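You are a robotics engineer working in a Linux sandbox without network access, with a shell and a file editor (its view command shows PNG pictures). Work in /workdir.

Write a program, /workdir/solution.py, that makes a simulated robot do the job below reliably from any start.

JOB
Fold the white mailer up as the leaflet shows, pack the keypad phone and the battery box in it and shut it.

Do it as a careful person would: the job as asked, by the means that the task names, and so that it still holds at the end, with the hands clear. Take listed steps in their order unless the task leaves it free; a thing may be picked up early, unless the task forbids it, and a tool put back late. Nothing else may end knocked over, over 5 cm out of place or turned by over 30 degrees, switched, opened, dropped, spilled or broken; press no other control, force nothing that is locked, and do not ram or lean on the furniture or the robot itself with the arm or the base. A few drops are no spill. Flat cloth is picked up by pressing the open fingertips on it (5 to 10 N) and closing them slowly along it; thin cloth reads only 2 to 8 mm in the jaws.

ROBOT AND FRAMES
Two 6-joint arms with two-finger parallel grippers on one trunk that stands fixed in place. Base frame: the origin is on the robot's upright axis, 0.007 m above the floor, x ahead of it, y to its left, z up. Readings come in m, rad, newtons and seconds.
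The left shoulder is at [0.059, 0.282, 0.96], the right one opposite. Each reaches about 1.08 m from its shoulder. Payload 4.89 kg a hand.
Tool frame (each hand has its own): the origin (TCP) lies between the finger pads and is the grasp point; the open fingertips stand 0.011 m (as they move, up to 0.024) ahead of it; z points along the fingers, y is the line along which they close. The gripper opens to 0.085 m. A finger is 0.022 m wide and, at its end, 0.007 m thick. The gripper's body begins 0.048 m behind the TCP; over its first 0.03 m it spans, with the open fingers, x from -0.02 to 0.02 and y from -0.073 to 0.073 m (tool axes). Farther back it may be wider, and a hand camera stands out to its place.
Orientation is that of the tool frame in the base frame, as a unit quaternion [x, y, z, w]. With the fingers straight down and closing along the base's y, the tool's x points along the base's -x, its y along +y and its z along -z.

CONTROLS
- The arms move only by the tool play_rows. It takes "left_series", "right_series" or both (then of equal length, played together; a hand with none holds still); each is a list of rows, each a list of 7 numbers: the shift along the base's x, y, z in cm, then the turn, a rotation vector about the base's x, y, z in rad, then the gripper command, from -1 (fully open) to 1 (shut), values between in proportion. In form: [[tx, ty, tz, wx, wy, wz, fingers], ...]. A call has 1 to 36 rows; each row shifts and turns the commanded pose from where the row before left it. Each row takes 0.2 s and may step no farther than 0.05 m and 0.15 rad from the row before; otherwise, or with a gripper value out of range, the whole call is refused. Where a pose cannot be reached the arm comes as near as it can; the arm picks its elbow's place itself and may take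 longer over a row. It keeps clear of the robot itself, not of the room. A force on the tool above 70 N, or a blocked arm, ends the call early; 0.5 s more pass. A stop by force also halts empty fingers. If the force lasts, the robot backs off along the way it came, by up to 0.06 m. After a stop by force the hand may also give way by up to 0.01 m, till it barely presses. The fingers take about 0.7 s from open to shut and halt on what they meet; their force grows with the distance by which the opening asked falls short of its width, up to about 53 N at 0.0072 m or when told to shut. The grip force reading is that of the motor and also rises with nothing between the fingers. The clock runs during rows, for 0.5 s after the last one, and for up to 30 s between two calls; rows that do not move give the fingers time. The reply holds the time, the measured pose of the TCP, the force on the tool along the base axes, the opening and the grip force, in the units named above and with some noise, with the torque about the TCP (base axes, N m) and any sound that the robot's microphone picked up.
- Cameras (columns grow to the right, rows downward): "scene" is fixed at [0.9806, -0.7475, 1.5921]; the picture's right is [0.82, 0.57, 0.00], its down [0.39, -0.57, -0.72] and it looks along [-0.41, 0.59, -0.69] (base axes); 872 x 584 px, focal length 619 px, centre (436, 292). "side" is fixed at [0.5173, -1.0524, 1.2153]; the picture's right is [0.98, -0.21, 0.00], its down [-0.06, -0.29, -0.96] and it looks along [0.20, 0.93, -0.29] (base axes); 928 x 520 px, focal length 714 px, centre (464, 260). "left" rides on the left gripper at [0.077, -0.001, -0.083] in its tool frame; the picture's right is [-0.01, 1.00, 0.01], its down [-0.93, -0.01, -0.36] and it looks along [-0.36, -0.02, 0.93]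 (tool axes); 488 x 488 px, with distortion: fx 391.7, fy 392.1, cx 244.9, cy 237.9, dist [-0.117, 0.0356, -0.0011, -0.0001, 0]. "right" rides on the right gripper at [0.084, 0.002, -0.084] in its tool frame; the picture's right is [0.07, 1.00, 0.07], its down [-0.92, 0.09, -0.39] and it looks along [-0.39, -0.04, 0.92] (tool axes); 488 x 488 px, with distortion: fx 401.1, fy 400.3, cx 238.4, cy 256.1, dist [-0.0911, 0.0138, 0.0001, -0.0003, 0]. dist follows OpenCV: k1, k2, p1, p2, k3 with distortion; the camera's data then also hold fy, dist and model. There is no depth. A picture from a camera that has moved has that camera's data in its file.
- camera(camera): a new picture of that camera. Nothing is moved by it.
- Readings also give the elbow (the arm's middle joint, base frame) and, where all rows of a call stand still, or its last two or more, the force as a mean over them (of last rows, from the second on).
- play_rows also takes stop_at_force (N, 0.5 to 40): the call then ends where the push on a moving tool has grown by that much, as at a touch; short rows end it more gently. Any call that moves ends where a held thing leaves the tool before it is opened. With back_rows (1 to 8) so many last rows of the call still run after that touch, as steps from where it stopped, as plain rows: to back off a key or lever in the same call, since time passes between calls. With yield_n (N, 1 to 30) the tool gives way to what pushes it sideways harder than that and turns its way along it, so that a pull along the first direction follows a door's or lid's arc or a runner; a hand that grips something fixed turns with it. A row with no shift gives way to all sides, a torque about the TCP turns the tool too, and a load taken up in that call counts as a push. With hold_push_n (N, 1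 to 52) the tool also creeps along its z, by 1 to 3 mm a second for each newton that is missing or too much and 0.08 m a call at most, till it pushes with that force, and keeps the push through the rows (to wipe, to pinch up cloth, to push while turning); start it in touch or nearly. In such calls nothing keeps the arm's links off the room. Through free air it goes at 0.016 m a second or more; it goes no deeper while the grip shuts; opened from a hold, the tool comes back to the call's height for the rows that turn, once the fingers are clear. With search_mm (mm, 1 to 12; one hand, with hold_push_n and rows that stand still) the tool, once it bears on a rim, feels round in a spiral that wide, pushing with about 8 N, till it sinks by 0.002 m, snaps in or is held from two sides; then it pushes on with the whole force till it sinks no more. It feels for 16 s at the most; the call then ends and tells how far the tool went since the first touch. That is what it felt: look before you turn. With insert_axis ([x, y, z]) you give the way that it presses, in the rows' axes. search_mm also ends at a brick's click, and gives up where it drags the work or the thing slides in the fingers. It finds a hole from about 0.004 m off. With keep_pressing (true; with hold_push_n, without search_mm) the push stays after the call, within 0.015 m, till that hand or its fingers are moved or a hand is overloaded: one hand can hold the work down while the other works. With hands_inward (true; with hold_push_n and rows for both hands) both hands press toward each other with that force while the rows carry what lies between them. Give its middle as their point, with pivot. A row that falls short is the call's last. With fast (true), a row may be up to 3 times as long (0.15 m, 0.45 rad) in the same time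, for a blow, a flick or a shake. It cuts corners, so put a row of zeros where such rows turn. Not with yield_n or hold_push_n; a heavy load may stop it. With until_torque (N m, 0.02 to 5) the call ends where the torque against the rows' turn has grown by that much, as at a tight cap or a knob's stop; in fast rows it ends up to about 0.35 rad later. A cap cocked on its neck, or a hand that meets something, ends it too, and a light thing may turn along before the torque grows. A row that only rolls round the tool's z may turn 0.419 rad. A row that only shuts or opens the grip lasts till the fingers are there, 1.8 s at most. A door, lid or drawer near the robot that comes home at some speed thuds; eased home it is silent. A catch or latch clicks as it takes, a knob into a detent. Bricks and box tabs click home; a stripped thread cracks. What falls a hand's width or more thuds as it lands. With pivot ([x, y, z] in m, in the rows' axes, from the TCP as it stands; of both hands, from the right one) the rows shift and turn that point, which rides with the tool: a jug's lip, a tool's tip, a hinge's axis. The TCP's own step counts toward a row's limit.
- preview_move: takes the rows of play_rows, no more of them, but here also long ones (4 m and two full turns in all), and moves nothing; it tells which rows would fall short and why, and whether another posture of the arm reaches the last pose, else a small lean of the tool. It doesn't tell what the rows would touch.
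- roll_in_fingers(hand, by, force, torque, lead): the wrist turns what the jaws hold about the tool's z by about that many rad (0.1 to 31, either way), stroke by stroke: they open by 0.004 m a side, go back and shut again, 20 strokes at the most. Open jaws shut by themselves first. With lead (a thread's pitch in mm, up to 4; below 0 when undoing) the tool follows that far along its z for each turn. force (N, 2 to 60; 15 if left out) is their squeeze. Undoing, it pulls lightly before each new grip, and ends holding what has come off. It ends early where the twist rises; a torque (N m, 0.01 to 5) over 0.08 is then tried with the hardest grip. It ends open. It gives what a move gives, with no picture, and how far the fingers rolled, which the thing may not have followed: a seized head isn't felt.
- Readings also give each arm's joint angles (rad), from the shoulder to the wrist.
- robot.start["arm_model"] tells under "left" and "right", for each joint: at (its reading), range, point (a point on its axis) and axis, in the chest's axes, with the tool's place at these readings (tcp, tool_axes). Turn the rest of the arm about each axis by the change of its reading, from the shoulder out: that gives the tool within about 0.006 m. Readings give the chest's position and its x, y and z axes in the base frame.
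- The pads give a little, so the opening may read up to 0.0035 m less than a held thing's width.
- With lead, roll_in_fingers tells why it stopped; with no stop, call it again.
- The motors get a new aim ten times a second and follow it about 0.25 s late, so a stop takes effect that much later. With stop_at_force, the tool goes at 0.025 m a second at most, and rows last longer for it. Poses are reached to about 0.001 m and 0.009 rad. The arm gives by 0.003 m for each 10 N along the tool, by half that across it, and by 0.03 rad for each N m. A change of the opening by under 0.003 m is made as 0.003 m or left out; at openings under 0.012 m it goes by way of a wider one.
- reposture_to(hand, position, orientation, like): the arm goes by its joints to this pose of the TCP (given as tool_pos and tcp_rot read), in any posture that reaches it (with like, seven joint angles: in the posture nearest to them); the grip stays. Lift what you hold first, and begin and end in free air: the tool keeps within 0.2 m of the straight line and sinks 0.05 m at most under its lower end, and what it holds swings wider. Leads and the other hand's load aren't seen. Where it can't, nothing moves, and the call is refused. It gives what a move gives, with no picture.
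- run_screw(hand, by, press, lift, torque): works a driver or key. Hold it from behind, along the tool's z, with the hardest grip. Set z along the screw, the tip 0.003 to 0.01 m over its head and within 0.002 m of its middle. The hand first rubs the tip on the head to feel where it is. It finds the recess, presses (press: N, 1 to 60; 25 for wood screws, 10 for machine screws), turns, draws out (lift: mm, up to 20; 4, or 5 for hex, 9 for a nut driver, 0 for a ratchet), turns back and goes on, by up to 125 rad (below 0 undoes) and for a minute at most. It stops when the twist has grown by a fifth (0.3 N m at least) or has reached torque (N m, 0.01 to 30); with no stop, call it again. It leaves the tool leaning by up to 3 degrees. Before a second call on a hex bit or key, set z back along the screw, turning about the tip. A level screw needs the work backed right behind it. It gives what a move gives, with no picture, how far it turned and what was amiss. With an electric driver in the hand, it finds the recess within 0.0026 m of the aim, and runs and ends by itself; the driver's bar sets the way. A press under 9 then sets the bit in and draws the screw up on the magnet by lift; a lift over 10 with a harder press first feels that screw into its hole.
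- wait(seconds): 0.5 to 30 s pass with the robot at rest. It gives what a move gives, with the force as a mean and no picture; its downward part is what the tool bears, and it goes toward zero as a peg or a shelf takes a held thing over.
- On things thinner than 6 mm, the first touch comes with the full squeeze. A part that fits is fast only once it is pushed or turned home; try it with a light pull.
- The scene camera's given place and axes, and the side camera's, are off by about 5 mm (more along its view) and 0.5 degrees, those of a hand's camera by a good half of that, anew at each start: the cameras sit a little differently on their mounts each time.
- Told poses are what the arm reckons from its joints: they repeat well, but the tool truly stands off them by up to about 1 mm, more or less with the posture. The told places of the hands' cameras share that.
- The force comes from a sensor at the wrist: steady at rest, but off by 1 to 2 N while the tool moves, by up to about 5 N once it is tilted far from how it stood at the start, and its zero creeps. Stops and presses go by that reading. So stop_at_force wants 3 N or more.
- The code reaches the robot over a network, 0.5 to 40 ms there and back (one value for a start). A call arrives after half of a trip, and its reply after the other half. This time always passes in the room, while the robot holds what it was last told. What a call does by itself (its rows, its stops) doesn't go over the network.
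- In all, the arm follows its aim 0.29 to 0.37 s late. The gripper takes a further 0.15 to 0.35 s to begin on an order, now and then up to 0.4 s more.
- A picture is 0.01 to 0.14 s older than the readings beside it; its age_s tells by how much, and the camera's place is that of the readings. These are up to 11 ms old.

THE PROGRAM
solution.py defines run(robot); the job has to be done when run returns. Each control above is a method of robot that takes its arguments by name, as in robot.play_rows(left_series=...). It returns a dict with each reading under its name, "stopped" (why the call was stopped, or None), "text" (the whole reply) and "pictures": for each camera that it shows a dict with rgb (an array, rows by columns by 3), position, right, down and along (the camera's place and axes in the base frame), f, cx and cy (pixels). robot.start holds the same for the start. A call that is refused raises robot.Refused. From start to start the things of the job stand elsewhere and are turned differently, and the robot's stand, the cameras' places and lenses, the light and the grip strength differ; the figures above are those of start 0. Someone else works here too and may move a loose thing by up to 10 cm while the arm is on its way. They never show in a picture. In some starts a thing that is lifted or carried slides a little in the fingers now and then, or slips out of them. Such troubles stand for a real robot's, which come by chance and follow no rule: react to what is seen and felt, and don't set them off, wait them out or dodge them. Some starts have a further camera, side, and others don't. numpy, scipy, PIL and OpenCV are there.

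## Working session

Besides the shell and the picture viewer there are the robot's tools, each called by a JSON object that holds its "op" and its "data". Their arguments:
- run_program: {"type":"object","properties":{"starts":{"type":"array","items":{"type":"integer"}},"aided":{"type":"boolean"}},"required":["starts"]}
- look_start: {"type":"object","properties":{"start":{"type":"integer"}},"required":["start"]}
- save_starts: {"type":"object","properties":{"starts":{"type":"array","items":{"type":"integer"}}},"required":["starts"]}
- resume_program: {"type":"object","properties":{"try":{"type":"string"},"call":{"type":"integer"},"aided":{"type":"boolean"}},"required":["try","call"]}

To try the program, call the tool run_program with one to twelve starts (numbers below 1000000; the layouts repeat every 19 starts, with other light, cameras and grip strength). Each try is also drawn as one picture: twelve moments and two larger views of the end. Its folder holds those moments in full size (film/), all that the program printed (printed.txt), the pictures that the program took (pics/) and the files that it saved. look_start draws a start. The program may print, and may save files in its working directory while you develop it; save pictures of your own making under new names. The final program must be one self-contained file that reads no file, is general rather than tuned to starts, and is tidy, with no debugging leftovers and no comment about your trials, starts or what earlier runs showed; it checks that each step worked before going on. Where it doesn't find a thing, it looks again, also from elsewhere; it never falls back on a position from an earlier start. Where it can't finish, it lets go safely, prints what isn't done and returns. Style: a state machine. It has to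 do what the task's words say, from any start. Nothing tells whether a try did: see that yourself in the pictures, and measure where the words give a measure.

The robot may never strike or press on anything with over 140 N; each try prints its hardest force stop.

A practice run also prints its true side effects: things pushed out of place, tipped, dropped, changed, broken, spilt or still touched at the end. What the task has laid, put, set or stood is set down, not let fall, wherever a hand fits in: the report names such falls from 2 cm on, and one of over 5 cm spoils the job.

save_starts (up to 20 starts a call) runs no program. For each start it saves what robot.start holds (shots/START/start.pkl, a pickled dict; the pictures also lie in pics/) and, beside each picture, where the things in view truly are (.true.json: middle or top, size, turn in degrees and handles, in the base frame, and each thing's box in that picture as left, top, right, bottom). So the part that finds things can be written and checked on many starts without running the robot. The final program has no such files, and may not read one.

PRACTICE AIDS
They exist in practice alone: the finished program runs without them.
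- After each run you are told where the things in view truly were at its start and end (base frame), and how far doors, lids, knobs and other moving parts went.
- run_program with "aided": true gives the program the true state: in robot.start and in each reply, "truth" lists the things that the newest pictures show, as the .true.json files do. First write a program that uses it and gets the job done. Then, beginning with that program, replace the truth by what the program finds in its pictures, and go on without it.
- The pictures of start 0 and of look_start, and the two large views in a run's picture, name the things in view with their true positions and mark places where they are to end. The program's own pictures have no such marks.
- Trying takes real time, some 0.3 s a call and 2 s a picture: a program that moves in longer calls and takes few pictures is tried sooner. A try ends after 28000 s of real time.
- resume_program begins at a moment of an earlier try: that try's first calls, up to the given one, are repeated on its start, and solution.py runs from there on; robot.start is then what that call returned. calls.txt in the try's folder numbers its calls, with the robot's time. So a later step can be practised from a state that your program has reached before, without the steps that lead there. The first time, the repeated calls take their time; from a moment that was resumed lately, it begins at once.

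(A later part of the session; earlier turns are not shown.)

```bash
cd /workdir && cat mont.py && ls | head -80 && cmp solution.py solution_v16.py && echo same && wc solution.py
```

```text
import sys,glob,re,numpy as np,cv2,os
run=sys.argv[1]; A=[];B=[]
for d in sorted(glob.glob(f'runs/{run}_*')):
    hands=sorted(glob.glob(d+'/pics/*_left.png')+glob.glob(d+'/pics/*_right.png'),key=lambda p:int(os.path.basename(p).split('_')[0]))
    def tile(p):
        im=cv2.resize(cv2.imread(p)[0:330,40:450],(328,264)); cv2.putText(im,d[-3:]+' '+os.path.basename(p)[:-4],(4,16),0,0.5,(0,0,255),2); return im
    A.append(tile(hands[-9])); B.append(tile(hands[-1]))
for n,T in(('in',A),('end',B)):
    while len(T)%4: T.append(T[0]*0)
    cv2.imwrite(f'v/{n}.png',np.vstack([np.hstack(T[i:i+4]) for i in range(0,len(T),4)]))
__pycache__
arms.py
build.py
dev.py
ed.py
exp.py
geo.py
lay.py
lg
lib.py
lib_v13.py
ln
maps.py
mc.txt
mk_lay.py
mont.py
pics
pv.py
runs
shots
sm
solution.py
solution_v12.py
solution_v16.py
solution_v9.py
src
src_edge
src_v10
src_v11
src_v12
src_v13
src_v14
src_v15
src_v16
src_v4
src_v6
src_v7
src_v8
src_v9
st.py
start0
t1.py
t2.py
t_.py
t_117.py
t_117b.py
t_ang.py
t_arms.py
t_blank.py
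t_c2.py
t_clear.py
t_cmp.py
t_in.py
t_items.py
t_j.py
t_leaf.py
t_lf.py
t_lf2.py
t_lid.py
t_lid2.py
t_mc.py
t_mc2.py
t_obs.py
t_plan.py
t_rep.py
t_room.py
t_scan.py
t_see.py
t_side.py
t_surv.py
t_sv.py
t_tab.py
t_table.py
t_vote.py
t_wall.py
t_wall2.py
v
vis.py
x_slide.py
same
 1941 11455 95995 solution.py
```

```bash
cd /workdir && python3 mont.py 090 && ls runs | grep ^090 && ls -la v/in.png v/end.png
```

```text
090_start148
090_start149
090_start150
090_start151
090_start152
090_start153
090_start154
090_start155
090_start156
090_start157
090_start158
090_start159
-rw-r--r-- 1 agent agent 1302824 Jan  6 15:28 v/end.png
-rw-r--r-- 1 agent agent 1473270 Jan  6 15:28 v/in.png
```

View /workdir/v/in.png

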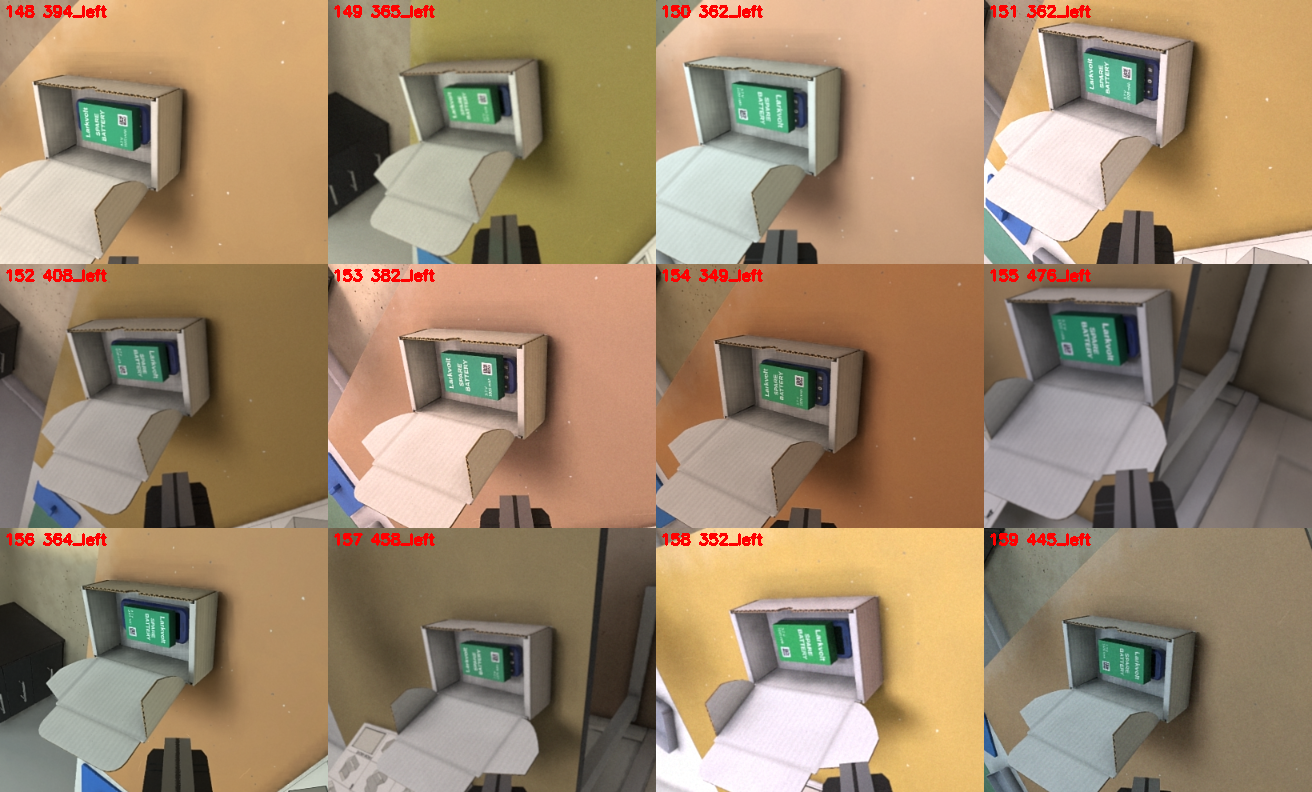

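View /workdir/v/end.png

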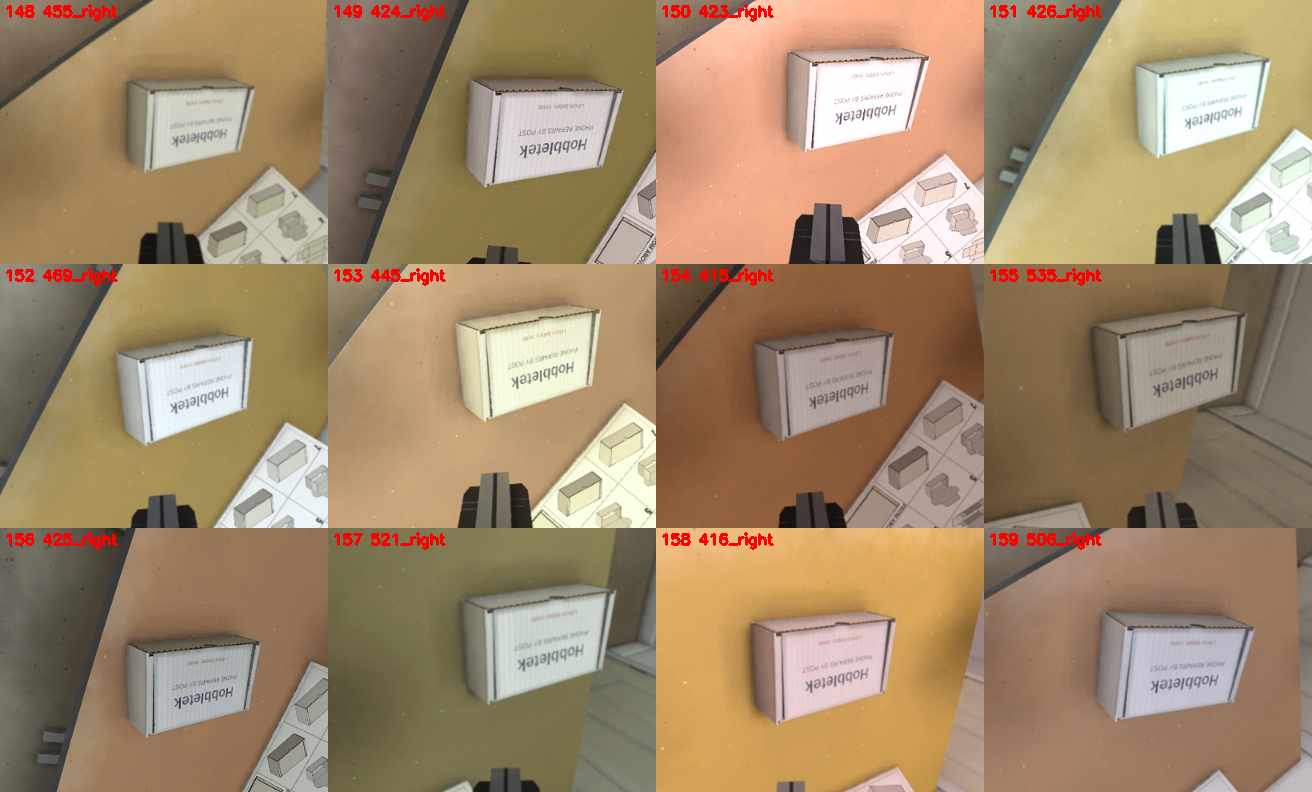

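```bash
cd /workdir && ls runs/090_start155 runs/090_start155/film && for s in 148 149 155 157; do echo == $s; cat runs/090_start$s/printed.txt; done; echo; grep -nEi "open\(|truth|imwrite|imread|pickle|np\.load|np\.save|start [0-9]|trial|debug|TODO|earlier run" solution.py; echo grep-done; python3 -m pyflakes solution.py 2>&1 | head; sed -n 1,30p solution.py; tail -70 solution.py
```

```text
runs/090_start155:
calls.txt
film
film.png
pics
printed.txt
solution.py

runs/090_start155/film:
00_0s.png
01_47s.png
02_94s.png
03_182s.png
04_261s.png
05_352s.png
06_454s.png
07_529s.png
08_618s.png
09_779s.png
10_893s.png
11_986s.png
== 148
pack: the battery box has been moved
The mailer is folded, packed and shut.
== 149
The mailer is folded, packed and shut.
== 155
The mailer is folded, packed and shut.
== 157
pack: the battery box has been moved
The mailer is folded, packed and shut.

grep-done
python3.13: No module named pyflakes
"""Fold a roll-end mailer, pack a phone and a battery box in it, and shut it.

Lengths are in millimetres and angles in degrees; only Rig speaks the robot's units.
"""
import contextlib
import itertools
from collections import Counter, namedtuple

import cv2
import numpy as np
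from scipy import ndimage, sparse
from scipy.spatial import cKDTree
from scipy.spatial.transform import Rotation

HANDS = ("left", "right")
OTHER = {"left": "right", "right": "left"}
HAND_OF_SIDE = {-1: "left", 1: "right"}
RIGHT, BACK, LEFT, FRONT = 0.0, 90.0, 180.0, -90.0


class Trouble(Exception):
    """A step cannot be carried out."""


def sin(a):
    return np.sin(np.radians(a))


def cos(a):
    return np.cos(np.radians(a))
    # ---- the lid

    def fold_wing(self):
        """While the other hand steadies the lid, bend a wing so far in that it springs back to square."""
        side, hand = self.side, HAND_OF_SIDE[self.side]
        self.grip_flap(-side, 63)
        way = [self.behind_wing(side, angle, self.folds["lid"]) for angle in range(-15, 166, 15)]
        self.go(hand, *(shifted(way[0], self.box.axes @ (side * x, 12, 0)) for x in (45, 0)), still=1)
        self.go(hand, *way, speed=65)
        self.rig.wait(4)
        self.go(hand, *way[-2:4:-1], speed=100)
        self.go(hand, shifted(way[5], self.box.axes @ (side * 60, 0, 0)), self.aside(side))
        self.release_flap(-side, 63)
        self.folds["wing", side] = 93
        self.observe("lid", ("wing", side))
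        return "check"

    def fold_flap(self):
        """Pinch the flap and turn it against the lid, which leans back meanwhile."""
        side, hand = self.side, HAND_OF_SIDE[self.side]
        self.hold_rim(-side)
        self.grip_flap(side, 44)
        for angles in np.linspace((self.folds["lid"], self.folds["flap"]), (-48, 96), 4)[1:]:
            self.press_on(hand, self.astride_flap(side, 44, 0, *angles), speed=40)
        self.rig.wait(5)
        self.press_on(hand, *(self.astride_flap(side, 44, 0, *angles) for angles in ((-30, 70), (-15, 54))), speed=60)
        self.release_flap(side, 44)
        self.folds.update(lid=-20, flap=54)
        self.observe("lid", "flap")
        return "check"

    def tuck_flap(self):
        """Bring the lid down between two fingers, the front one curling the flap in behind the front wall."""
        side, hand = self.side, HAND_OF_SIDE[self.side]
        self.hold_rim(-side)
        way = [self.astride_lid(side, lid, flap, -8, widest=0)
               for lid, flap in np.linspace((self.folds["lid"], self.folds["flap"]), (10, 63), 4)]
        self.go(hand, *self.way_to(hand, shifted(way[0], self.box.axes @ (0, 14, 0)), 235))
        self.go(hand, *way, speed=50)
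        self.go(hand, self.astride_lid(side, 10, 63, -8, 30), speed=25, still=1)
        for lid, flap, lean, slack in ((20, 68, -5, 20), (30, 78, 0, 10), (38, 92, 5, 3), (43, 108, 9, 0),
                                       (48, 123, 13, 0), (58, 124, 19, 0), (68, 120, 24, 0)):
            self.press_on(hand, self.astride_lid(side, lid, flap, lean, slack), speed=25)
        for lid, opening, lean in ((76, 48, 8), (80, 70, 3), (89, 70, -3)):
            self.press_on(hand, self.on_lid(side, lid, 64, opening, lean), speed=20)
        self.go(hand, shifted(self.rig.aim[hand], (0, 0, 70)), speed=80)
        self.let_go(-side)
        self.step_aside(-1, 1)
        self.folds.update(lid=88, flap=90)
        self.observe("lid", "flap")
        return "check"

    def press_lid(self):
        side, hand = self.side, HAND_OF_SIDE[self.side]
        home = self.on_lid(side, 90, 92, 0, 0)
        self.go(hand, *self.way_to(hand, shifted(home, (0, 0, 30)), 130), still=1)
        self.go(hand, shifted(home, (0, 0, -8)), speed=30)
        self.rig.wait(3)
        if self.rig.pose(hand)[2] > home[2]:
            raise Trouble("the lid does not go down flush")
        self.step_aside(side)
        self.folds.update(lid=91, flap=86)
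        self.observe("lid")
        return "check"


def run(robot):
    job = Job(robot)
    while job.state:
        job.advance()
```

```bash
cd /workdir && python3 -c "
import glob,cv2,numpy as np
T=[]
for s in (155,157):
    f=sorted(glob.glob(f'runs/090_start{s}/film/*'))
    print(f[-3:])
    T.append(np.hstack([cv2.resize(cv2.imread(p),(800,536)) for p in f[-2:]]))
cv2.imwrite('v/edge.png',np.vstack(T))
"
```

```text
['runs/090_start155/film/09_779s.png', 'runs/090_start155/film/10_893s.png', 'runs/090_start155/film/11_986s.png']
['runs/090_start157/film/09_785s.png', 'runs/090_start157/film/10_892s.png', 'runs/090_start157/film/11_987s.png']
```

View /workdir/v/edge.png

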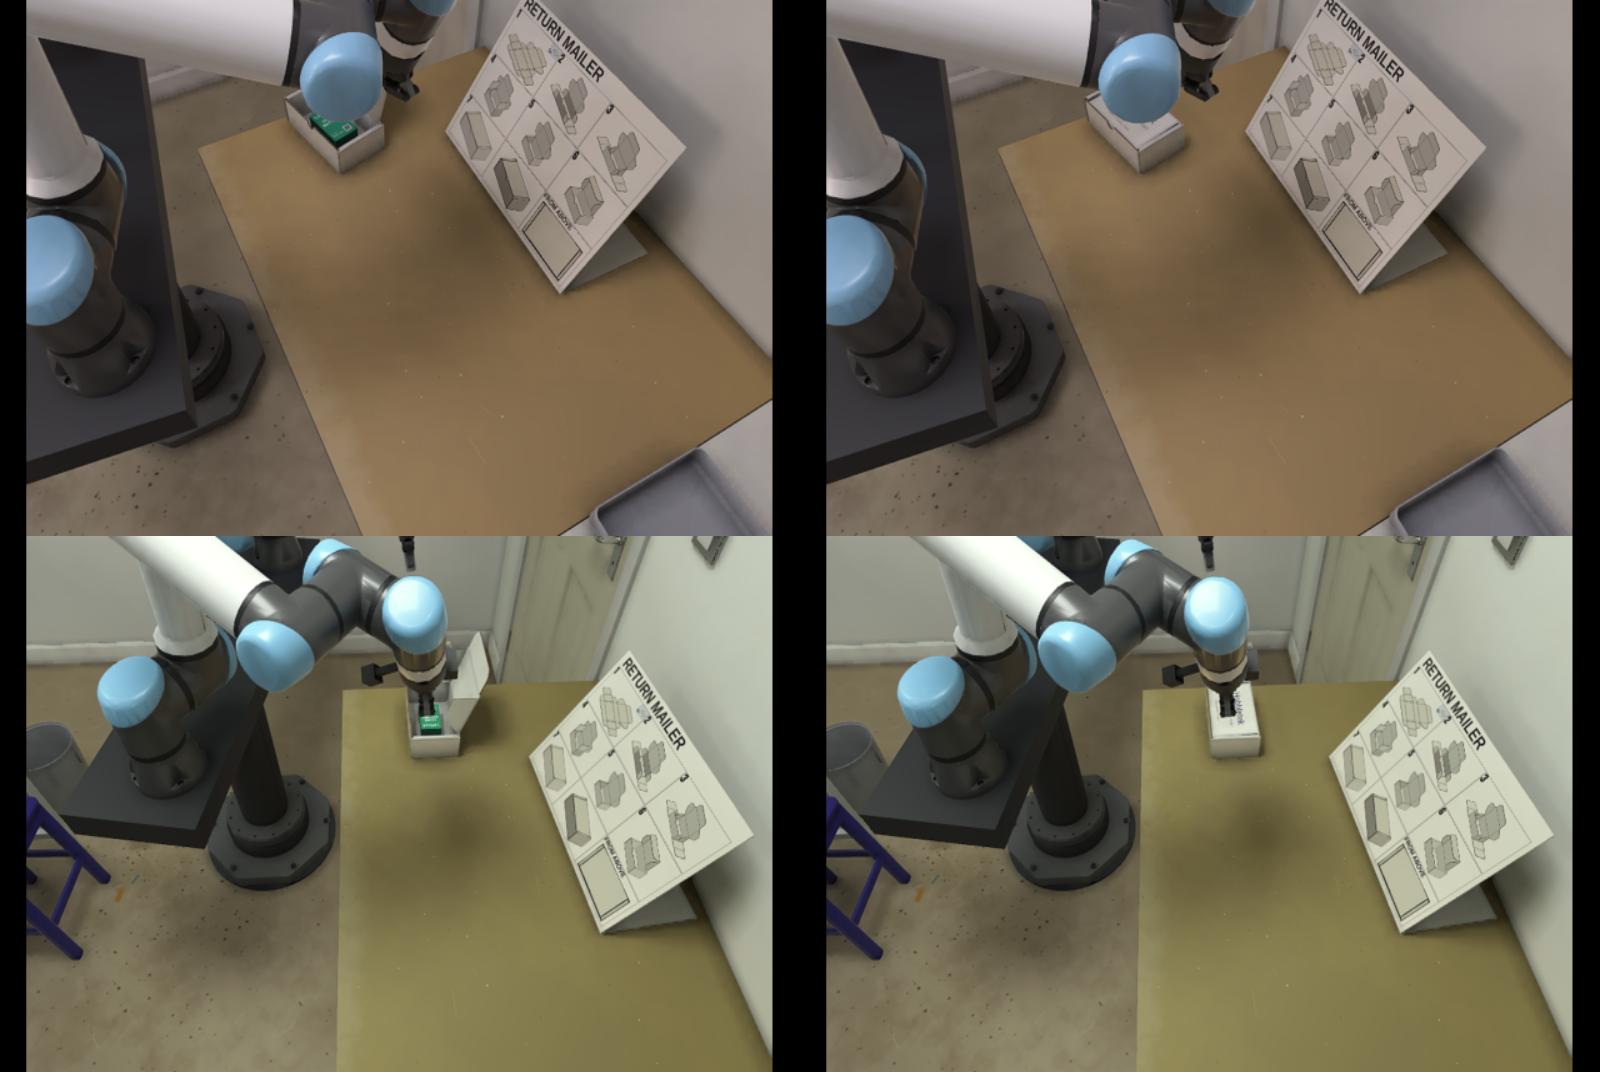

